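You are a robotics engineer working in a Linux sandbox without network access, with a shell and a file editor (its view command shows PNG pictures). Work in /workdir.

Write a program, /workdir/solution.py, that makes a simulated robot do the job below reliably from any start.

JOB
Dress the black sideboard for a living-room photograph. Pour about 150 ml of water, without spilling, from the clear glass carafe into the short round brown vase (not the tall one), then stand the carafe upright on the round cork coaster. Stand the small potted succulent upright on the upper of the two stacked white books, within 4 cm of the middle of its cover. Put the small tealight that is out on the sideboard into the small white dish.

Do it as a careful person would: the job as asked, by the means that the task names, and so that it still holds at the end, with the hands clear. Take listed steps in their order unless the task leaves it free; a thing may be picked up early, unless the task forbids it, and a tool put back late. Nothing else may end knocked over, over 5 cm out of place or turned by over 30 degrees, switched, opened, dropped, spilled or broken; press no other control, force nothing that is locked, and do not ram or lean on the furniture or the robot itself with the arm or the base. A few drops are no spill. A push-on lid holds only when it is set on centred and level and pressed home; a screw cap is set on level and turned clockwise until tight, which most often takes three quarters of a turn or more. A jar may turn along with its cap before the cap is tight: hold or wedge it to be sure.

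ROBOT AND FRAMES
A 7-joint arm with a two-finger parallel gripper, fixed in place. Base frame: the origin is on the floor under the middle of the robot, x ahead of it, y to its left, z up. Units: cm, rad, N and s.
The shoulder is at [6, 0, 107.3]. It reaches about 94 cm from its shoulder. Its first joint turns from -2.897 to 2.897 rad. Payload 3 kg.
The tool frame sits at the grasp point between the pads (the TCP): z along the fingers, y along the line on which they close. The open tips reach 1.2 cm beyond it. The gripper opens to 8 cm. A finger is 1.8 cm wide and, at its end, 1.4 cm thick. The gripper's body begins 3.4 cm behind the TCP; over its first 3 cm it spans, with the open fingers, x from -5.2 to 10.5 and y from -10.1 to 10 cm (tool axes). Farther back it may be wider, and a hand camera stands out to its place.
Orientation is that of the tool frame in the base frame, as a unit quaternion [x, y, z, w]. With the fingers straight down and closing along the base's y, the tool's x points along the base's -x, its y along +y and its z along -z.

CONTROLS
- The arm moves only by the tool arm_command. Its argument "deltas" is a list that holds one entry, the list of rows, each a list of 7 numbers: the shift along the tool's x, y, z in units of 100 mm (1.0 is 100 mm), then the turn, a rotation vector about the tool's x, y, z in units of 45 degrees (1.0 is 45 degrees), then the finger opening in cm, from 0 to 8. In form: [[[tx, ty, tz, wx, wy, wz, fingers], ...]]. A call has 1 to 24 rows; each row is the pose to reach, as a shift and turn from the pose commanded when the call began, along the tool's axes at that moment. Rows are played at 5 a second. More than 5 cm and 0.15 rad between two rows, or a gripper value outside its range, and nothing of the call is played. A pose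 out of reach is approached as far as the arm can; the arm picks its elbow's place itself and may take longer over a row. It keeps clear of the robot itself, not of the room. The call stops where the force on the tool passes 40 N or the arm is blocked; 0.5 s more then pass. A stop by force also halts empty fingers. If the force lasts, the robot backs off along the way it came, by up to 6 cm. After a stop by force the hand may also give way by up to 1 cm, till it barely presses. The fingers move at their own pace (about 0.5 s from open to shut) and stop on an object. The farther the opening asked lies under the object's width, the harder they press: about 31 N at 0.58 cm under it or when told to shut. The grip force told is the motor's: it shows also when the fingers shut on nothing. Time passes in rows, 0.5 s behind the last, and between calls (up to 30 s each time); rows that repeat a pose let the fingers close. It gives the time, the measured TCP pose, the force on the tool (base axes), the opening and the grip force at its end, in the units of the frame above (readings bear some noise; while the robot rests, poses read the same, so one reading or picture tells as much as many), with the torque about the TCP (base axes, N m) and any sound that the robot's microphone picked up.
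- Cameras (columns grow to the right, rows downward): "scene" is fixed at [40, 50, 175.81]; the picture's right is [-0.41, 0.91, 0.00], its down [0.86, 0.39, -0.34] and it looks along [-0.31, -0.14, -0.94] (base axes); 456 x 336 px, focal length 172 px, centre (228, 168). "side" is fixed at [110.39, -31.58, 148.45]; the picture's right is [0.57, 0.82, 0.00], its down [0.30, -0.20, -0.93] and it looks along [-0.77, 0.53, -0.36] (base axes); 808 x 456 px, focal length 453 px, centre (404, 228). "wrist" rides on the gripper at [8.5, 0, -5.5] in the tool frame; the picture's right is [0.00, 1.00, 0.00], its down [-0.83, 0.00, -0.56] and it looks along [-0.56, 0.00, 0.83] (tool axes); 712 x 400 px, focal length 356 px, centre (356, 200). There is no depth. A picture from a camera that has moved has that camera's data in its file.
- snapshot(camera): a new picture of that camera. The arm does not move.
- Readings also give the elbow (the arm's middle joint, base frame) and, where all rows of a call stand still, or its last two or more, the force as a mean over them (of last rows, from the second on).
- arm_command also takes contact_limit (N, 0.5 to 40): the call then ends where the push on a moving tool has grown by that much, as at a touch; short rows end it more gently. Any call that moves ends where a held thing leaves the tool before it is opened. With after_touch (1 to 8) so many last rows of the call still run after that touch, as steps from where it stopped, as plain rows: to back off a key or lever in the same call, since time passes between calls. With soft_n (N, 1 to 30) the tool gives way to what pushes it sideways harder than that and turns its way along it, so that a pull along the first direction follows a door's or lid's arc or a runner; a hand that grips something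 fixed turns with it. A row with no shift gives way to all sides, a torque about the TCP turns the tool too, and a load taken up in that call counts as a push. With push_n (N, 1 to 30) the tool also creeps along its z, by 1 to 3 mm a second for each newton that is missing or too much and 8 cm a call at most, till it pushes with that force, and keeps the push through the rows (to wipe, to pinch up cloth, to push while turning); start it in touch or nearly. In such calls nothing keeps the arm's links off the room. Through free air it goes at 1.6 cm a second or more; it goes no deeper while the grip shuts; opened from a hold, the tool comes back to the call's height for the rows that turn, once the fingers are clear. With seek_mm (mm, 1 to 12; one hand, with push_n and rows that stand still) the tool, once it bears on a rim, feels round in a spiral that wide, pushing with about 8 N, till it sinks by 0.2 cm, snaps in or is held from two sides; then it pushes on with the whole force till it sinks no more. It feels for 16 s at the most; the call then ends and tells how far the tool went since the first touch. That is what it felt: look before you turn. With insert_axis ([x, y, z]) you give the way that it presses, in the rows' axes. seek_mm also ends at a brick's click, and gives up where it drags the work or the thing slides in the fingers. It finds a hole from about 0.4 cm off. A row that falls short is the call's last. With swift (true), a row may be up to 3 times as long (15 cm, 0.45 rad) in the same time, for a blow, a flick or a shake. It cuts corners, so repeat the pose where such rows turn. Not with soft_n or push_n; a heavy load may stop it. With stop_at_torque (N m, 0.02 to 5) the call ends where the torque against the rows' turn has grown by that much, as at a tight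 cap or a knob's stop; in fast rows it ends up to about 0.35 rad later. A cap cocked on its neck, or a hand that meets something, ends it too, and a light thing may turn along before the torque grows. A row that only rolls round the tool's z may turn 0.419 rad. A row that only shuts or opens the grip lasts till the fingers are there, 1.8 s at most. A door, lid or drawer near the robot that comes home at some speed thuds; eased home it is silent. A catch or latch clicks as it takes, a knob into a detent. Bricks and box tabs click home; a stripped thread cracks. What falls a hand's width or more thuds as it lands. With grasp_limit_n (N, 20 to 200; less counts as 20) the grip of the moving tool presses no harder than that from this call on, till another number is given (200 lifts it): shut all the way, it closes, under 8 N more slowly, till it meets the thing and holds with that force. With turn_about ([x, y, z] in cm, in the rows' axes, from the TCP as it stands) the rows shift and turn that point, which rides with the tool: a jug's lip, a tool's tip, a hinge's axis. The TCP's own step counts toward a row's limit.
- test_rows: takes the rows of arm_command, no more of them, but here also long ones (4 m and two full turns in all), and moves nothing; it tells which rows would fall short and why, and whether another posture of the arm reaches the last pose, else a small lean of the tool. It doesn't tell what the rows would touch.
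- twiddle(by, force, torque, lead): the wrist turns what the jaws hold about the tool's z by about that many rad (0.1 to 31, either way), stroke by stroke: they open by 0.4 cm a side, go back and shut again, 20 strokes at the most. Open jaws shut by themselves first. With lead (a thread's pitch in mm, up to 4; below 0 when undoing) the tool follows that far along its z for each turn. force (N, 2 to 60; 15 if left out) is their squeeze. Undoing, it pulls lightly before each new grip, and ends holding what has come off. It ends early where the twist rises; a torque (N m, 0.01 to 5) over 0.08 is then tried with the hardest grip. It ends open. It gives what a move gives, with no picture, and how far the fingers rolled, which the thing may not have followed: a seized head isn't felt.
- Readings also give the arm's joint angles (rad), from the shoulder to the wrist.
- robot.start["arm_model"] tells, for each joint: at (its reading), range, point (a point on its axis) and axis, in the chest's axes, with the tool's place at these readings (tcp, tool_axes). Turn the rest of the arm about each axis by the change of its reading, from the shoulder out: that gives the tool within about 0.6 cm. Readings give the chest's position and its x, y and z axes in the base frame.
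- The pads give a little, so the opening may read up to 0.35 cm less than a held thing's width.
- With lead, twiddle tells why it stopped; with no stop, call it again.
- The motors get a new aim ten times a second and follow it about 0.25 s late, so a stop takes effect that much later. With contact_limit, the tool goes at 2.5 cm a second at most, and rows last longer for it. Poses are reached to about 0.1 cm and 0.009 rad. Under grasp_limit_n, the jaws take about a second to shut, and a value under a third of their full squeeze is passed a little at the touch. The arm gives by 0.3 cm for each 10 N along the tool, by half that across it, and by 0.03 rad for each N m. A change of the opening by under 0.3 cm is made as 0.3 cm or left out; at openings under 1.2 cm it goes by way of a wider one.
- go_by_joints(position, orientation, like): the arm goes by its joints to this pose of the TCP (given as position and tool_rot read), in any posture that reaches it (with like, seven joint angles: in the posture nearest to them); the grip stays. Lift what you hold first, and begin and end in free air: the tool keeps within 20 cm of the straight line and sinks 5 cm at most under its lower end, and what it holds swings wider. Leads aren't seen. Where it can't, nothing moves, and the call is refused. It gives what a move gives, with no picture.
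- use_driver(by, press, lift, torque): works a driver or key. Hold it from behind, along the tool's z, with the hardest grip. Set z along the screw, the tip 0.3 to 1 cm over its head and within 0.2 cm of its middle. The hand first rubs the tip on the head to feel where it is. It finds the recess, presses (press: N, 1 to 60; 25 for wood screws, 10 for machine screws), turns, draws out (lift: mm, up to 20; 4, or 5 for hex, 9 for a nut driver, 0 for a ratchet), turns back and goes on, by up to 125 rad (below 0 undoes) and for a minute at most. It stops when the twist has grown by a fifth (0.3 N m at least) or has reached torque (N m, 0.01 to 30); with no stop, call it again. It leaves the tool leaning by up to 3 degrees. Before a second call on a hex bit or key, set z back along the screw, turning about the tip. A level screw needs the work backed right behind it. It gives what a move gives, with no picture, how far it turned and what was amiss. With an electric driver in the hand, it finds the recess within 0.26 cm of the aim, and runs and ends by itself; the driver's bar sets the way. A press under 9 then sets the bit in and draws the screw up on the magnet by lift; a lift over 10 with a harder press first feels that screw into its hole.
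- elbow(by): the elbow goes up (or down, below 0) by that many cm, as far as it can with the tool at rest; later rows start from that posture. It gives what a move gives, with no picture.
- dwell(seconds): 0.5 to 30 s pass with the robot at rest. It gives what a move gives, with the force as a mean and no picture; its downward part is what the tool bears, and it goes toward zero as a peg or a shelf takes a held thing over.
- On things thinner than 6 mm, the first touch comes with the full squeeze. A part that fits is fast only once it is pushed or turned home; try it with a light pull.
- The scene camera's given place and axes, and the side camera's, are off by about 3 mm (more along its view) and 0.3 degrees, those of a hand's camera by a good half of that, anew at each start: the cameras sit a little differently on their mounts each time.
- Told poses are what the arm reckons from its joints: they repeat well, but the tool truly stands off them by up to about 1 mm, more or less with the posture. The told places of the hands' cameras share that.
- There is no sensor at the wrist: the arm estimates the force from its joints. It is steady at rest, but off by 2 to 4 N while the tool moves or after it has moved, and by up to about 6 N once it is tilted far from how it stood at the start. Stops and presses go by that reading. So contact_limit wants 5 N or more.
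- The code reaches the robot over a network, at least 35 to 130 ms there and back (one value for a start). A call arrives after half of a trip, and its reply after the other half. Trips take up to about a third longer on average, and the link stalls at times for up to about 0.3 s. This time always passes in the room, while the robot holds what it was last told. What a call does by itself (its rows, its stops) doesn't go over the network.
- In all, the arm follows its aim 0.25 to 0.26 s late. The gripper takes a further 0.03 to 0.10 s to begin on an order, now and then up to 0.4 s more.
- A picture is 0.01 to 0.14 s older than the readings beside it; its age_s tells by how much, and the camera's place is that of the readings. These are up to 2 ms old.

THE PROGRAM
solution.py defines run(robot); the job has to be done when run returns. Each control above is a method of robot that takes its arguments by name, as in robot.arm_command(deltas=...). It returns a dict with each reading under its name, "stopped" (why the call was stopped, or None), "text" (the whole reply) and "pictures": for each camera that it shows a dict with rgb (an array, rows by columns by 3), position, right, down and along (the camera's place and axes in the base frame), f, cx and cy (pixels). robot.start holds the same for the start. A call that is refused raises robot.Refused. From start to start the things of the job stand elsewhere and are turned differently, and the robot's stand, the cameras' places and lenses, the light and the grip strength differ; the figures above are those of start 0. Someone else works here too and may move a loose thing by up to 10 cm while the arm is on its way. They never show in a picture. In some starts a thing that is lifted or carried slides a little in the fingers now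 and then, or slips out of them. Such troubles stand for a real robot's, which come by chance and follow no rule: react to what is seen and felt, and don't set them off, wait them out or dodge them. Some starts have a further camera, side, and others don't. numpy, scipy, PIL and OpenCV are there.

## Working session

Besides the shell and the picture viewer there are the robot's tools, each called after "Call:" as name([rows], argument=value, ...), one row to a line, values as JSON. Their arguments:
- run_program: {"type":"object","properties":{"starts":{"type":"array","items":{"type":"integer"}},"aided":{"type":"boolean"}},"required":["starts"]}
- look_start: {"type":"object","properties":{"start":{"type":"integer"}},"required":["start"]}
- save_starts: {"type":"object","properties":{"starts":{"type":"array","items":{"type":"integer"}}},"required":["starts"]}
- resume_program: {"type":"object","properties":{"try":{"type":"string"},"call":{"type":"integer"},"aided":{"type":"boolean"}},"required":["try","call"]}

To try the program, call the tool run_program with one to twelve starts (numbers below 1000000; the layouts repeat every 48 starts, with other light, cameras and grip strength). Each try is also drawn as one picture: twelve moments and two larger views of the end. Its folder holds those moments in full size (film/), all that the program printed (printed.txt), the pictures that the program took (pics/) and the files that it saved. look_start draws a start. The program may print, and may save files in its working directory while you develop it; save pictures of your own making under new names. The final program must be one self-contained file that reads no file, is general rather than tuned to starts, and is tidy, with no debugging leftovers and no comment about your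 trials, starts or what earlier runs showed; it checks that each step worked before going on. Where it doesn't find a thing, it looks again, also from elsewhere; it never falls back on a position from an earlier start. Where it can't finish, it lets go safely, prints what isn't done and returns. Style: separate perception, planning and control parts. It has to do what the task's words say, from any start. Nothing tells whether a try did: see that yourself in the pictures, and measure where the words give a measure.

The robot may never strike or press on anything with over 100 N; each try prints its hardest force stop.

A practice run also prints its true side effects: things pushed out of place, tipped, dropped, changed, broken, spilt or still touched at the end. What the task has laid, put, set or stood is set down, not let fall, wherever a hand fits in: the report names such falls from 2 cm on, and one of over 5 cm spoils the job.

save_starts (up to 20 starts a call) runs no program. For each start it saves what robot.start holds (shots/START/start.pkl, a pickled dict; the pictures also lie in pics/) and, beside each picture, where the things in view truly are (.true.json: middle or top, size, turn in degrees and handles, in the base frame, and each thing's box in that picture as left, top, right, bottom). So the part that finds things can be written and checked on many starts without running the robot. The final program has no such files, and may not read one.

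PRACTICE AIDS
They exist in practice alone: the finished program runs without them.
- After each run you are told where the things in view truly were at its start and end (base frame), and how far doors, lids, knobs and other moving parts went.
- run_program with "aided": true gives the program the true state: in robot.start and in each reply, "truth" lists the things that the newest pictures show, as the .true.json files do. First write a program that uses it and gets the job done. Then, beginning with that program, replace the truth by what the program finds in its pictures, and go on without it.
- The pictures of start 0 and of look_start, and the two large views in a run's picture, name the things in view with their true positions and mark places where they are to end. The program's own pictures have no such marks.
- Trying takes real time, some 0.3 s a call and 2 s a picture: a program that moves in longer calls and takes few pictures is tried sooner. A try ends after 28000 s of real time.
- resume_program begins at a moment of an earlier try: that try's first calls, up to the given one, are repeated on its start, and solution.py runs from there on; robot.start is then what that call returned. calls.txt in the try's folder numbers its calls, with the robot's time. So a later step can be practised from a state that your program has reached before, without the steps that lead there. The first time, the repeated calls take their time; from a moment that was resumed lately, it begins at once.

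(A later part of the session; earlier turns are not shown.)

View /workdir/v/a.jpg

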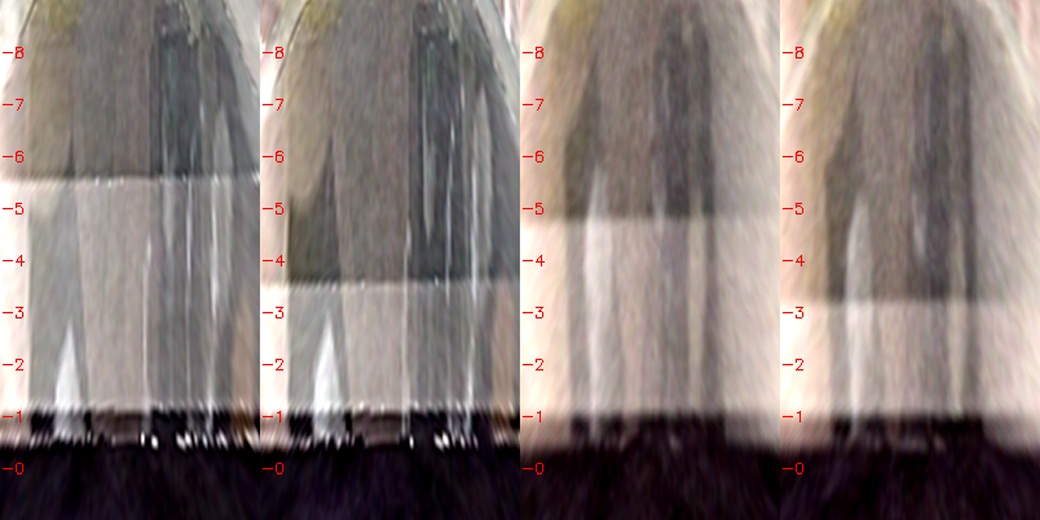

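```bash
cd /workdir && wc -l src/*.py && cat src/a_head.py
```

```text
  188 src/a_head.py
  421 src/b_perc.py
  450 src/c_plan.py
 1059 total
"""Dress the sideboard: water the round vase, then place the carafe, the succulent and the tealight.

The file has four parts: geometry and known shapes, perception (pictures to places),
planning (places to collision-free paths) and control (paths to robot calls, with checks).
Units are cm, rad, N and s, in the robot's base frame unless said otherwise.
"""
from dataclasses import dataclass, replace
from functools import cached_property

import cv2
import numpy as np
from scipy.ndimage import map_coordinates
from scipy.optimize import minimize
from scipy.spatial.transform import Rotation

# ======================================================================================
# Geometry and known shapes
# ======================================================================================

UP = np.array([0.0, 0.0, 1.0])
TOP = 98.2                              # height of the sideboard's top
BOARD_HALF = np.array([76.5, 20.8])     # half its length and depth
OPEN = 8.0                              # widest finger opening
CAMERA_AT = np.array([8.57, 0.0, -5.4])  # wrist camera, in the tool frame
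CAMERA_TILT = np.radians(34.2)


def unit(v):
    v = np.asarray(v, float)
    return v / np.linalg.norm(v, axis=-1, keepdims=True)


def heading(angle):
    return np.stack([np.cos(angle), np.sin(angle), np.zeros(np.shape(angle))], -1)


def bearing(v):
    return np.arctan2(v[1], v[0])


def wrap(angle, period=2 * np.pi):
    return (angle + period / 2) % period - period / 2


def turn(rotvec):
    return Rotation.from_rotvec(rotvec).as_matrix()


def rotvec_of(matrix):
    return Rotation.from_matrix(matrix).as_rotvec()


def tool_frame(yaw, pitch, roll=0.0):
    """Fingers along `yaw` and pitched down by `pitch`; at roll 0 the camera is on top."""
    z = heading(yaw) * np.cos(pitch) - UP * np.sin(pitch)
    x = heading(yaw) * np.sin(pitch) + UP * np.cos(pitch)
    return np.column_stack([x, np.cross(z, x), z]) @ turn(UP * roll)


def ring(radius, z, n=48):
    return radius * heading(np.linspace(0, 2 * np.pi, n, endpoint=False)) + z * UP


def rectangle(half_x, half_y, z, per_side=1):
    corners = np.array([[half_x, half_y, z], [-half_x, half_y, z], [-half_x, -half_y, z], [half_x, -half_y, z]])
    return np.vstack([np.linspace(a, b, per_side, endpoint=False) for a, b in zip(corners, np.roll(corners, -1, 0))])


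def grid(half_x, half_y, step):
    nx, ny = int(half_x / step + 1e-6), int(half_y / step + 1e-6)
    x, y = np.meshgrid(np.arange(-nx, nx + 1) * step, np.arange(-ny, ny + 1) * step)
    return np.column_stack([x.ravel(), y.ravel(), np.zeros(x.size)])


@dataclass(frozen=True, eq=False)
class Shape:
    """A kind of thing, with its origin in the middle of its foot."""
    loops: list          # level cross-sections, from the foot up
    colour: str          # key of COLOURS
    inside: np.ndarray   # points that show that colour
    outside: np.ndarray  # points close by that should not
    profile: np.ndarray = None  # (height, radius) pairs of a round thing
    boxes: tuple = ()    # parts of a square thing: middle x and y, half length, half depth, top, bottom
    rim: bool = True     # whether the top loop shows as an edge
    panels: tuple = ()   # sharp outlines on the front, which stand in for a soft silhouette

    @property
    def height(self):
        return max(box[4] for box in self.boxes) if self.boxes else self.profile[-1, 0]

    @property
    def radius(self):
        return self.boxes[0][3] if self.boxes else self.profile[:, 1].max()

    @property
    def reach(self):
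        return np.hypot(*self.boxes[0][2:4]) if self.boxes else self.radius


def round_shape(profile, colour, inside, outside, rim=True):
    def spots(rings):
        return np.vstack([ring(r, z, 12) for z, r in rings])
    return Shape([ring(r, z) for z, r in profile], colour, spots(inside), spots(outside),
                 profile=np.array(profile, float), rim=rim)


def square_shape(half_x, half_y, z0, z1, colour, **details):
    inside = np.vstack([rectangle(half_x - d, half_y - d, z1, 6) for d in (1.2, 3.0)])
    return Shape([rectangle(half_x, half_y, z) for z in (z0, z1)], colour, inside,
                 rectangle(half_x + 2.5, half_y + 2.5, z1, 6), **details)


def panel(x0, x1, y, z0, z1):
    return np.array([[x0, y, z0], [x1, y, z0], [x1, y, z1], [x0, y, z1]])


SHAPES = {
    "radio": square_shape(12.8, 4.0, 0.8, 15.3, "cream",
                          boxes=((0, 0, 13, 4.3, 15.8), (0, 1, 10, 2, 19.2), (7.7, -5, 3.8, 0.9, 6.7, 3.9)),
                          panels=(panel(-11.1, 2.0, -4.3, 2.8, 13.6), panel(4.2, 10.7, -4.3, 10.0, 12.9))),
    "books": square_shape(11.0, 8.6, 3.0, 6.0, "white", boxes=((0, 0, 11.2, 8.8, 6.0), (0, 0, 12.7, 9.8, 3.0))),
    "succulent": round_shape([(0, 3.2), (0.6, 3.55), (3, 4.0), (5.3, 4.2), (6.5, 4.1), (8.2, 3.7), (10.5, 1.5)],
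                             "leaf", [(8.0, 2.6), (9.0, 1.3)], [(8.0, 5.5)], rim=False),
    "vase": round_shape([(0, 6.0), (1, 7.4), (2.5, 7.9), (8.5, 7.9), (10, 7.4), (14.8, 3.75), (17.1, 3.85)],
                        "brown", [(4, 6.5), (8, 6.5), (7, 3), (13, 3.5)], [(6, 11)]),
    "tall vase": round_shape([(0, 4.3), (2.5, 6.0), (13, 6.0), (15, 5.5), (21.3, 2.7), (24, 2.85)],
                             "dark brown", [(3, 4.5), (8, 4.5), (13, 4.5), (20, 2)], [(6, 9)]),
    "carafe": round_shape([(0.3, 5.4), (8.5, 5.5), (20, 3.35), (25.2, 4.1)],
                          "glass", [(2, 4.2), (5, 4.5), (10, 4), (16, 2.8)], [(1, 8)]),
    "dish": round_shape([(0, 3.2), (2.4, 5.5)], "white", [(2.3, 4.6), (2, 2.5)], [(2.0, 7.2)]),
    "coaster": round_shape([(0, 5.0), (0.6, 5.0)], "cork", [(0.6, 4.1), (0.6, 2)], [(0.6, 6.3)]),
    "tealight": round_shape([(1.3, 1.9), (1.6, 1.9)], "white", [(1.5, 1.1)], [(1.5, 3.2)]),
}


@dataclass(frozen=True, eq=False)
class Thing:
    name: str
    foot: np.ndarray
    yaw: float = 0.0
    quality: float = 0.0

    @property
    def shape(self):
        return SHAPES[self.name]

    def place(self, points):
        return points @ turn(UP * self.yaw).T + self.foot

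    @property
    def loops(self):
        return [self.place(loop) for loop in self.shape.loops]

    def distance(self, points):
        """Signed distance from points to the thing's surface."""
        local = points - self.foot
        if self.shape.boxes:
            local = local @ turn(UP * self.yaw)
            return np.min([box_distance(local - [x, y, 0], *size) for x, y, *size in self.shape.boxes], axis=0)
        r, z = np.hypot(local[..., 0], local[..., 1]), local[..., 2]
        profile = self.shape.profile
        outline = np.vstack([profile, [profile[-1, 0], 0]])
        nearest = np.full(r.shape, np.inf)
        for (z0, r0), (dz, dr) in zip(outline, np.diff(outline, axis=0)):
            s = np.clip(((z - z0) * dz + (r - r0) * dr) / (dz * dz + dr * dr), 0, 1)
            nearest = np.minimum(nearest, (z - z0 - s * dz) ** 2 + (r - r0 - s * dr) ** 2)
        within = r < np.interp(z, profile[:, 0], profile[:, 1], right=0)
        return np.sqrt(nearest) * np.where(within, -1, 1)


def box_distance(local, half_x, half_y, top, bottom=-np.inf):
    """Signed distance to an upright box."""
    x, y, z = np.moveaxis(local, -1, 0)
    excess = np.stack([np.abs(x) - half_x, np.abs(y) - half_y, np.maximum(z - top, bottom - z)], -1)
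    return np.linalg.norm(np.maximum(excess, 0), axis=-1) + np.minimum(excess.max(-1), 0)


@dataclass(frozen=True, eq=False)
class Board:
    """The sideboard's top: local x runs along it, local y towards the wall behind it."""
    middle: np.ndarray
    yaw: float

    def place(self, points):
        return points @ turn(UP * self.yaw).T + self.middle

    def local(self, points):
        return (points - self.middle) @ turn(UP * self.yaw)
```

```bash
cd /workdir && cat src/b_perc.py
```

```text
# ======================================================================================
# Perception
# ======================================================================================

# Ranges of log brightness, log red/green and log green/blue, relative to the sideboard's top.
COLOURS = {
    "white": [(1.05, 2.6), (-0.15, -0.01), (-0.02, 0.17)],
    "cream": [(0.95, 2.2), (-0.09, 0.02), (0.21, 0.40)],
    "leaf": [(-0.5, 1.3), (-0.60, -0.24), (0.12, 0.40)],
    "cork": [(0.55, 1.5), (0.11, 0.30), (0.34, 0.70)],
    "brown": [(-0.1, 0.8), (0.01, 0.16), (0.20, 0.60)],
    "dark brown": [(-0.9, 0.4), (0.01, 0.30), (0.06, 0.20)],
    "glass": [(0.45, 0.95), (-0.10, 0.00), (0.04, 0.15)],
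}
COLOUR_SOFTNESS = (0.15, 0.03, 0.035)
# The left finger in the wrist picture, fully open: its outline and the border of its dark pad.
FINGER_OUTLINE = np.array([(30, 400), (112, 340), (148, 289), (222, 291), (230, 335), (214, 400)], float)
PAD_BORDERS = (((171.0, 302.0), (146.0, 348.0)), ((151.0, 353.0), (169.5, 388.0)))
PAD_DEPTH = 8.5
# The succulent's outer leaves: degrees from a narrow side of the rosette, and length.
OUTER_LEAVES = ((6, 4.15), (58, 4.5), (91, 3.95), (143, 4.35), (195, 4.7), (228, 4.05), (280, 4.45), (313, 3.85))


class View:
    """One picture with its camera."""

    def __init__(self, picture, shift=np.zeros(3), opening=None):
        self.rgb = np.asarray(picture["rgb"])
        self.axes = np.array([picture["right"], picture["down"], picture["along"]], float)
        self.eye = np.asarray(picture["position"], float) + shift @ self.axes
        self.f = picture["f"]
        self.centre = np.array([picture["cx"], picture["cy"]], float) - 0.5
        self.on_wrist = opening is not None
        self.free = np.ones(self.rgb.shape[:2], np.uint8)
        self.reference = np.log(np.array([50.5, 45.8, 48.8], np.float32))
        if self.on_wrist:
            left = FINGER_OUTLINE + [(OPEN - opening) / 2 * self.f / PAD_DEPTH, 0]
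            for outline in (left, left * [-1, 1] + [2 * self.centre[0], 0]):
                cv2.fillPoly(self.free, [np.int32(outline - shift[:2] * self.f / PAD_DEPTH)], 0)

    def reduced(self, factor):
        small = cv2.resize(self.rgb, None, fx=1 / factor, fy=1 / factor, interpolation=cv2.INTER_AREA)
        cx, cy = (self.centre + 0.5) / factor
        return View(dict(zip(("right", "down", "along"), self.axes), rgb=small, position=self.eye,
                         f=self.f / factor, cx=cx, cy=cy))

    def project(self, points):
        local = (points - self.eye) @ self.axes.T
        depth = local[..., 2]
        pixels = self.centre + self.f * local[..., :2] / np.maximum(depth, 0.5)[..., None]
        return pixels, depth

    def cover(self, points):
        """Leave out the part of the picture that a convex body hides."""
        pixels, depth = self.project(points)
        if (depth > 0.5).sum() > 2:
            cv2.fillConvexPoly(self.free, cv2.convexHull(np.int32(pixels[depth > 0.5])), 0)

    def cover_balls(self, centres, radii):
        for pixel, depth, radius in zip(*self.project(centres), radii):
            if depth > radius:
                stretch = np.hypot(1, np.linalg.norm(pixel - self.centre) / self.f)
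                cv2.circle(self.free, np.int32(pixel).tolist(), int(stretch * self.f * radius / depth), 0, -1)

    def lookup(self, points, hidden_from=None):
        """Row, column and visibility of points; `hidden_from` is a depth map of what stands in the way."""
        pixels, depth = self.project(points)
        height, width = self.free.shape
        col, row = np.moveaxis(np.rint(pixels).astype(int), -1, 0)
        seen = (depth > 1) & (col > 1) & (col < width - 2) & (row > 1) & (row < height - 2)
        col, row = col.clip(0, width - 1), row.clip(0, height - 1)
        seen &= self.free[row, col] > 0
        if hidden_from is not None:
            seen &= depth < hidden_from[row, col]
        return row, col, seen

    def depth_map(self, things):
        depths = np.full(self.free.shape, np.inf, np.float32)
        slabs = []
        for thing in things:
            loops = thing.loops
            for lower, upper in zip(loops, loops[1:]):
                pixels, depth = self.project(np.vstack([lower, upper]))
                if depth.min() > 1:
                    slabs.append((np.percentile(depth, 25), cv2.convexHull(np.int32(pixels))))
        for depth, hull in sorted(slabs, key=lambda slab: -slab[0]):
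            cv2.fillConvexPoly(depths, hull, float(depth))
        return cv2.erode(depths, np.ones((3, 3), np.uint8))

    @cached_property
    def log(self):
        return np.log(cv2.GaussianBlur(self.rgb.astype(np.float32), (0, 0), 0.8) + 6)

    def balance(self, board):
        """Take the sideboard's top as the reference for brightness and colour cast."""
        row, col, seen = self.lookup(board.place(grid(*(BOARD_HALF - 1.5), 0.7)))
        samples = self.log[row[seen], col[seen]]
        if len(samples) > 100:
            level = samples.mean(1)
            bare = level < np.percentile(level, 15) + 0.45
            if np.median(level[bare]) < np.log(100):
                self.reference = np.median(samples[bare], 0)

    def membership(self, colour):
        red, green, blue = cv2.split(self.log - self.reference)
        result = np.ones(red.shape, np.float32)
        features = ((red + green + blue) / 3, red - green, green - blue)
        for value, (low, high), soft in zip(features, COLOURS[colour], COLOUR_SOFTNESS):
            result *= np.clip(1 + np.minimum(value - low, high - value) / soft, 0, 1)
        return result

    @cached_property
    def gradient_products(self):
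        image = cv2.GaussianBlur(np.sqrt(self.rgb.astype(np.float32) + 6), (0, 0), 0.9)
        gx, gy = (cv2.Sobel(image, -1, *order, scale=1 / 8) for order in ((1, 0), (0, 1)))
        return [product.mean(2) for product in (gx * gx, gx * gy, gy * gy)]

    def edge_strength(self, pixels, normals, half_at=0.15):
        """From 0 to 1: how clearly edges run through the pixels, across the given normals."""
        at = [pixels[..., 1], pixels[..., 0]]
        xx, xy, yy = (map_coordinates(product, at, order=1, mode="nearest") for product in self.gradient_products)
        nx, ny = normals[..., 0], normals[..., 1]
        across = np.maximum(xx * nx * nx + 2 * xy * nx * ny + yy * ny * ny, 0)
        contrast = np.maximum(np.sqrt(across) - 1.5 * np.sqrt(np.maximum(xx + yy - across, 0)), 0)
        return contrast / (contrast + half_at)

    def trace(self, polygon, spacing=0.7):
        """Points along a closed polygon, with their normals in the picture."""
        closed = np.vstack([polygon, polygon[:1]])
        run = np.r_[0, np.cumsum(np.linalg.norm(np.diff(closed, axis=0), axis=1))]
        at = np.linspace(0, run[-1], max(32, int(run[-1] / spacing)), endpoint=False) + 0.1
        points, ahead = (np.column_stack([np.interp(s, run, c) for c in closed.T]) for s in (at, at + 0.02))
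        tangents = unit(self.project(ahead)[0] - self.project(points)[0] + 1e-9)
        return points, tangents[:, ::-1] * [1, -1]

    def outline(self, thing):
        """The same along the edges that a thing shows to this camera."""
        if thing.shape.panels:
            parts = [self.trace(thing.place(corners)) for corners in thing.shape.panels]
            return tuple(np.vstack(part) for part in zip(*parts))
        loops, rim = thing.loops, thing.shape.rim
        hulls = []
        for lower, upper in zip(loops, loops[1:]):
            corners = np.vstack([lower, upper])
            pixels = np.float32(self.project(corners)[0])
            order = cv2.convexHull(pixels, returnPoints=False)[:, 0]
            hulls.append((corners[order], pixels[order]))
        parts = [self.trace(loops[-1])] if rim else []
        for corners, own in hulls:
            points, normals = self.trace(corners)
            beside = self.project(points)[0] + 0.3 * normals
            keep = points[:, 2] < loops[-1][0, 2] - 0.01 if rim else np.ones(len(points), bool)
            for _, other in hulls:
                if other is not own:
                    keep &= [cv2.pointPolygonTest(other, pixel, False) < 0 for pixel in beside.tolist()]
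            parts.append((points[keep], normals[keep]))
        return tuple(np.vstack(part) for part in zip(*parts))


def wrist_camera_shift(picture):
    """How far the wrist camera sits off its told place (right, down, along), judged by the open fingers."""
    grey = cv2.GaussianBlur(np.asarray(picture["rgb"], np.float32).mean(2), (0, 0), 1.0)
    offsets = grid(26, 26, 0.5)[:, :2]
    found = []
    for image in (grey, grey[:, ::-1]):
        score = np.ones(len(offsets))
        for start, end in PAD_BORDERS:
            x, y = np.moveaxis(np.linspace(start, end, 20) - 0.5 + offsets[:, None], -1, 0)
            light, dark = (map_coordinates(image, [y, x + d], order=1) for d in (-1.5, 1.5))
            score *= np.maximum((light - dark).mean(1), 0)
        if score.max() < 50:
            return np.zeros(3)
        found.append(offsets[score.argmax()])
    (left_u, left_v), (right_u, right_v) = found
    spread = picture["cx"] - np.mean(PAD_BORDERS, axis=(0, 1))[0]
    return -PAD_DEPTH / 2 * np.array([(left_u - right_u) / picture["f"], (left_v + right_v) / picture["f"],
                                      (left_u + right_u) / spread])


def find_board(views):
    """Fit the dark top of the sideboard, whose back and ends stand out against wall and floor."""
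    reach = 170
    cells = grid(reach, reach, 1.0) + TOP * UP
    total, count = np.zeros(len(cells)), np.zeros(len(cells))
    for view in views:
        level = view.log.mean(2)
        row, col, seen = view.lookup(cells)
        darkness = np.clip((np.percentile(level, 85) - level[row, col] - 0.85) / 0.25, -1, 1)
        total += seen * darkness
        count += seen
    dark = (total / (count + 0.3)).reshape(2 * reach + 1, -1)
    border = rectangle(*BOARD_HALF, 0, 30)
    border = border[border[:, 1] > 1 - BOARD_HALF[1]]
    outward = np.sign(border) * (np.abs(border) > np.r_[BOARD_HALF - 0.01, 1])
    area = grid(*(BOARD_HALF - 2), 6.0)

    def darkness_at(points, shifts, yaw):
        x, y, _ = np.moveaxis((points + shifts[:, None]) @ turn(UP * yaw).T, -1, 0)
        return map_coordinates(dark, [y + reach, x + reach], order=1).mean(1)

    def best(yaws, shifts_for, band):
        results = []
        for yaw in yaws:
            shifts = shifts_for(yaw)
            score = (darkness_at(area, shifts, yaw) + darkness_at(border - band * outward, shifts, yaw)
                     - darkness_at(border + band * outward, shifts, yaw))
            results.append((score.max(), yaw, turn(UP * yaw) @ shifts[score.argmax()]))
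        return max(results, key=lambda result: result[0])

    score, yaw, middle = best(np.radians(np.arange(-180, 180, 4)), lambda _: grid(60, 27, 3.0) + [0, 60, 0], 4.0)
    for span, step, band in ((4, 1.0, 2.0), (1, 0.25, 0.8)):
        score, yaw, middle = best(yaw + np.radians(np.arange(-span, span + step, step)),
                                  lambda a: grid(1.5 * span, span, step) + middle @ turn(UP * a), band)
    return sharpen_board(Board(middle + TOP * UP, yaw), views) if score > 0.7 else None


def sharpen_board(board, views):
    """Move the sideboard's back and ends onto the edges that the wrist camera shows."""
    shifts, fits = grid(3.0, 3.0, 0.25), []
    for yaw in board.yaw + np.radians(np.arange(-1.6, 1.7, 0.2)):
        turned = replace(board, yaw=yaw)
        score = -np.linalg.norm(shifts, axis=1) - 50 * abs(yaw - board.yaw)
        for view in (view for view in views if view.on_wrist):
            points, normals = view.trace(turned.place(rectangle(*BOARD_HALF, 0)), 1.5)
            moved, behind_front = points + shifts[:, None], turned.local(points)[:, 1] > 1 - BOARD_HALF[1]
            strength = view.edge_strength(view.project(moved)[0], normals, half_at=1.0)
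            score += (strength * view.lookup(moved)[2] * behind_front).sum(1)
        fits.append((score.max(), replace(turned, middle=board.middle + shifts[score.argmax()])))
    return max(fits, key=lambda fit: fit[0])[1]


class Finder:
    """Looks for one kind of thing in some views: by colour first, then by its outline."""

    def __init__(self, name, views, others):
        self.name, self.shape, self.views = name, SHAPES[name], views
        self.others = [thing for thing in others if thing.name != name]
        self.hidden = [view.depth_map([t for t in self.others if t.shape.height > 4]) for view in views]
        self.colour = [view.membership(self.shape.colour) for view in views]

    def colour_score(self, feet, yaw):
        means = []
        for spots in (self.shape.inside, self.shape.outside):
            points = feet[:, None] + spots @ turn(UP * yaw).T
            total, count = 0.0, 0.15
            for view, colour, hidden in zip(self.views, self.colour, self.hidden):
                row, col, seen = view.lookup(points, hidden)
                total = total + (colour[row, col] * seen).mean(1)
                count = count + seen.mean(1)
            means.append(total / count)
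        return means[0] - 0.8 * means[1]

    def edge_score(self, thing, shifts, wrist_only):
        total, count = np.zeros(len(shifts)), 0.15
        for view, hidden in zip(self.views, self.hidden):
            if (view.on_wrist or not wrist_only) and view.lookup(np.vstack(thing.loops))[2].any():
                points, normals = view.outline(thing)
                moved = points + shifts[:, None]
                seen = view.lookup(moved, hidden)[2]
                total += (view.edge_strength(view.project(moved)[0], normals) * seen).mean(1)
                count = count + seen.mean(1)
        return total / count

    def visibility(self, thing):
        """The share of the thing that the best view shows."""
        spots = thing.place(self.shape.inside)
        return max(view.lookup(spots, hidden)[2].mean() for view, hidden in zip(self.views, self.hidden))

    def merit(self, fit):
        return fit.quality + 0.5 * self.colour_score(fit.foot[None], fit.yaw)[0]

    def refine(self, thing, span, step, wrist_only=False):
        shifts = grid(span, span, step)
        turns = np.linspace(-0.05, 0.05, 7) * span if self.shape.boxes else [0.0]
        fits = []
        for change in turns:
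            turned = replace(thing, yaw=thing.yaw + change)
            score = self.edge_score(turned, shifts, wrist_only)
            fits.append(replace(turned, foot=thing.foot + shifts[score.argmax()], quality=score.max()))
        return max(fits, key=lambda fit: fit.quality)

    def search(self, feet, yaws=(0.0,)):
        """The best fit with its foot at or near one of `feet`, or None."""
        for other in self.others:
            if other.foot[2] + other.shape.height > feet[0, 2] + 1.5:
                clear = other.distance(feet + 2 * UP) > 0.5 * self.shape.radius
                feet = feet[clear] if clear.any() else feet
        scores = np.array([self.colour_score(feet, yaw) for yaw in yaws])
        score, best_yaw = scores.max(0), np.asarray(yaws)[scores.argmax(0)]
        floor = max(0.1, 0.5 * score.max())
        span, step = min(3.0, 0.55 * self.shape.radius), 0.4 if self.shape.boxes else min(0.25, self.shape.radius / 20)
        fits = []
        while len(fits) < 4 and score.max() > floor:
            peak = score.argmax()
            fits.append(self.refine(Thing(self.name, feet[peak], best_yaw[peak]), span, step))
            score[np.linalg.norm(feet - feet[peak], axis=1) < 1.5 * span] = 0
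        if not fits:
            return None
        rough = max(fits, key=self.merit)
        fine = self.refine(self.refine(rough, 0.7, 0.14, True), 0.15, 0.03, True)
        fit = fine if fine.quality > 0.7 * rough.quality else rough
        return fit if fit.quality > 0.3 and self.colour_score(fit.foot[None], fit.yaw)[0] > 0.1 else None


def find_anywhere(name, views, board, others):
    shape = SHAPES[name]
    step = 2.0 if shape.boxes else min(1.5, 0.4 * shape.radius)
    feet = board.place(grid(*(BOARD_HALF - 0.5 * shape.radius), step))
    yaws = board.yaw + np.radians(np.arange(-90, 90, 10)) if shape.boxes else (0.0,)
    return Finder(name, views, others).search(feet, yaws)


def find_near(thing, views, others, radius):
    step = 1.5 if thing.shape.boxes else min(1.0, 0.3 * thing.shape.radius)
    yaws = thing.yaw + np.radians(np.arange(-30, 31, 10)) if thing.shape.boxes else (0.0,)
    return Finder(thing.name, views, others).search(thing.foot + grid(radius, radius, step), yaws)


def find_moved(thing, views, others):
    """Where a thing is now, if the views show clearly that it has left its place; otherwise None."""
    finder = Finder(thing.name, views, others)
    if finder.visibility(thing) < 0.6:
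        return None
    stayed = finder.refine(thing, 1.0, 0.2)
    if stayed.quality > 0.6 and finder.merit(stayed) > 0.85:
        return None
    new = find_near(thing, views, others, 12)
    moved = new and np.linalg.norm(new.foot - thing.foot) > 2 and finder.merit(new) > finder.merit(stayed) + 0.2
    return new if moved else None


def align_with_leaves(succulent, views):
    """The succulent with its yaw across a narrow side of the rosette, judged by the outline of its leaves."""
    degrees, radii = np.arange(360), np.arange(3.45, 4.7, 0.08)[:, None]
    pattern = np.max([length - 0.055 * np.abs(wrap(degrees - angle, 360)) for angle, length in OUTER_LEAVES], 0) > radii
    pattern = pattern - pattern.mean(1, keepdims=True)
    points = succulent.foot + radii[..., None] * heading(np.radians(degrees)) + 7.2 * UP
    score = np.zeros(360)
    for view in views:
        row, col, seen = view.lookup(points)
        red, green, _ = np.moveaxis(view.log[row, col] - view.reference, -1, 0)
        leaf = np.clip((green - red - 0.15) / 0.15, 0, 1)
        leaf = (leaf - (leaf * seen).sum(1, keepdims=True) / (seen.sum(1, keepdims=True) + 1)) * seen
        spectrum = (np.fft.rfft(leaf) * np.fft.rfft(pattern).conj()).sum(0)
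        spectrum[:3] = 0
        sight = view.eye - succulent.foot
        score += np.fft.irfft(spectrum) * unit(sight)[2] ** 4 * view.f / np.linalg.norm(sight)
    return replace(succulent, yaw=np.radians(score.argmax()))


def fit_held_carafe(view, position, frame, grip, random):
    """The grip as it really is, from the carafe's rim in the wrist picture; None if the rim is not there."""
    height, radius = SHAPES["carafe"].profile[-1]
    waist = grip.point[2] * UP
    rim = ring(radius, height, 90) - waist
    origin, axes = position + frame @ grip.in_tool(waist), frame @ grip.frame.T
    likely = np.array([0.5, 0.06, 0.7, 0.04, 0.09])  # shifts along x, y and z, and turns about x and y

    def score(changes, level):
        turns = turn(np.column_stack([changes[:, 3:], np.zeros(len(changes))]))
        points = origin + (rim @ turns.transpose(0, 2, 1) + changes[:, None, :3]) @ axes.T
        pixels = level.project(points)[0]
        normals = unit(np.roll(pixels, 1, 1) - np.roll(pixels, -1, 1))[..., ::-1] * [1, -1]
        within = ((pixels > 0) & (pixels < level.free.shape[::-1])).all(2)
        fit = (level.edge_strength(pixels, normals) * within).sum(1) / (0.7 * within.sum(1) + 0.3 * len(rim))
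        return fit - 0.003 * ((changes / likely) ** 2).sum(1)

    changes = random.normal(0, likely, (6000, 5))
    for level in map(view.reduced, (8, 6, 4, 3, 2, 1)):
        for _ in range(4):
            best = changes[np.argsort(-score(changes, level))[:80]]
            first, second, third = best[random.integers(len(best), size=(3, 1200))]
            changes = np.vstack([best, first + random.uniform(0, 1.2, (1200, 1)) * (second - third)])
    if score(best[:1], view)[0] < 0.25:
        return None
    shift, turned = best[0, :3], turn(np.r_[best[0, 3:], 0])
    return replace(grip, point=waist + (grip.point - waist - shift) @ turned, frame=turned.T @ grip.frame)


class PourGauge:
    """Estimates the water poured. The arm weighs well only between two moves, so a flow model bridges the moves."""
    COUNT = 30000

    def __init__(self, time, random):
        self.time, self.random = time, random
        self.excess = random.uniform(-750, 0, self.COUNT)  # ml above what the tilted carafe can hold
        self.per_degree = random.normal(28, 2.5, self.COUNT)
        self.ease = random.lognormal(np.log(0.045), 0.25, self.COUNT)  # the flow is ease * excess ** 1.5
        self.total = np.zeros(self.COUNT)
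        self.residuals = []

    def outflow(self, seconds):
        excess = np.maximum(self.excess, 1e-9)
        return excess - (excess ** -0.5 + self.ease * seconds / 2) ** -2

    def advance(self, time):
        out = self.outflow(max(time - self.time, 0))
        self.time, self.total, self.excess = time, self.total + out, self.excess - out

    def weights(self):
        misfit = np.var(self.residuals, axis=0) * len(self.residuals) / 1.8 ** 2
        weights = np.exp((misfit.min() - misfit) / 2)
        return weights / weights.sum()

    def weighed(self, time, upward_force):
        self.advance(time)
        self.residuals.append(upward_force / 0.00981 - self.total)

    def tilted(self, time, degrees):
        self.advance(time)
        pick = self.random.choice(self.COUNT, self.COUNT, p=self.weights())
        self.per_degree = self.per_degree[pick] + self.random.normal(0, 0.7, self.COUNT)
        self.ease = self.ease[pick] * self.random.lognormal(0, 0.05, self.COUNT)
        self.excess = self.excess[pick] + degrees * self.per_degree + 6 * self.random.standard_t(3, self.COUNT)
        self.total, self.residuals = self.total[pick], []

    def poured(self, seconds_ahead=0.0):
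        """Millilitres poured by now, or by some time later if the tilt stays."""
        return self.weights() @ (self.total + self.outflow(seconds_ahead))
```

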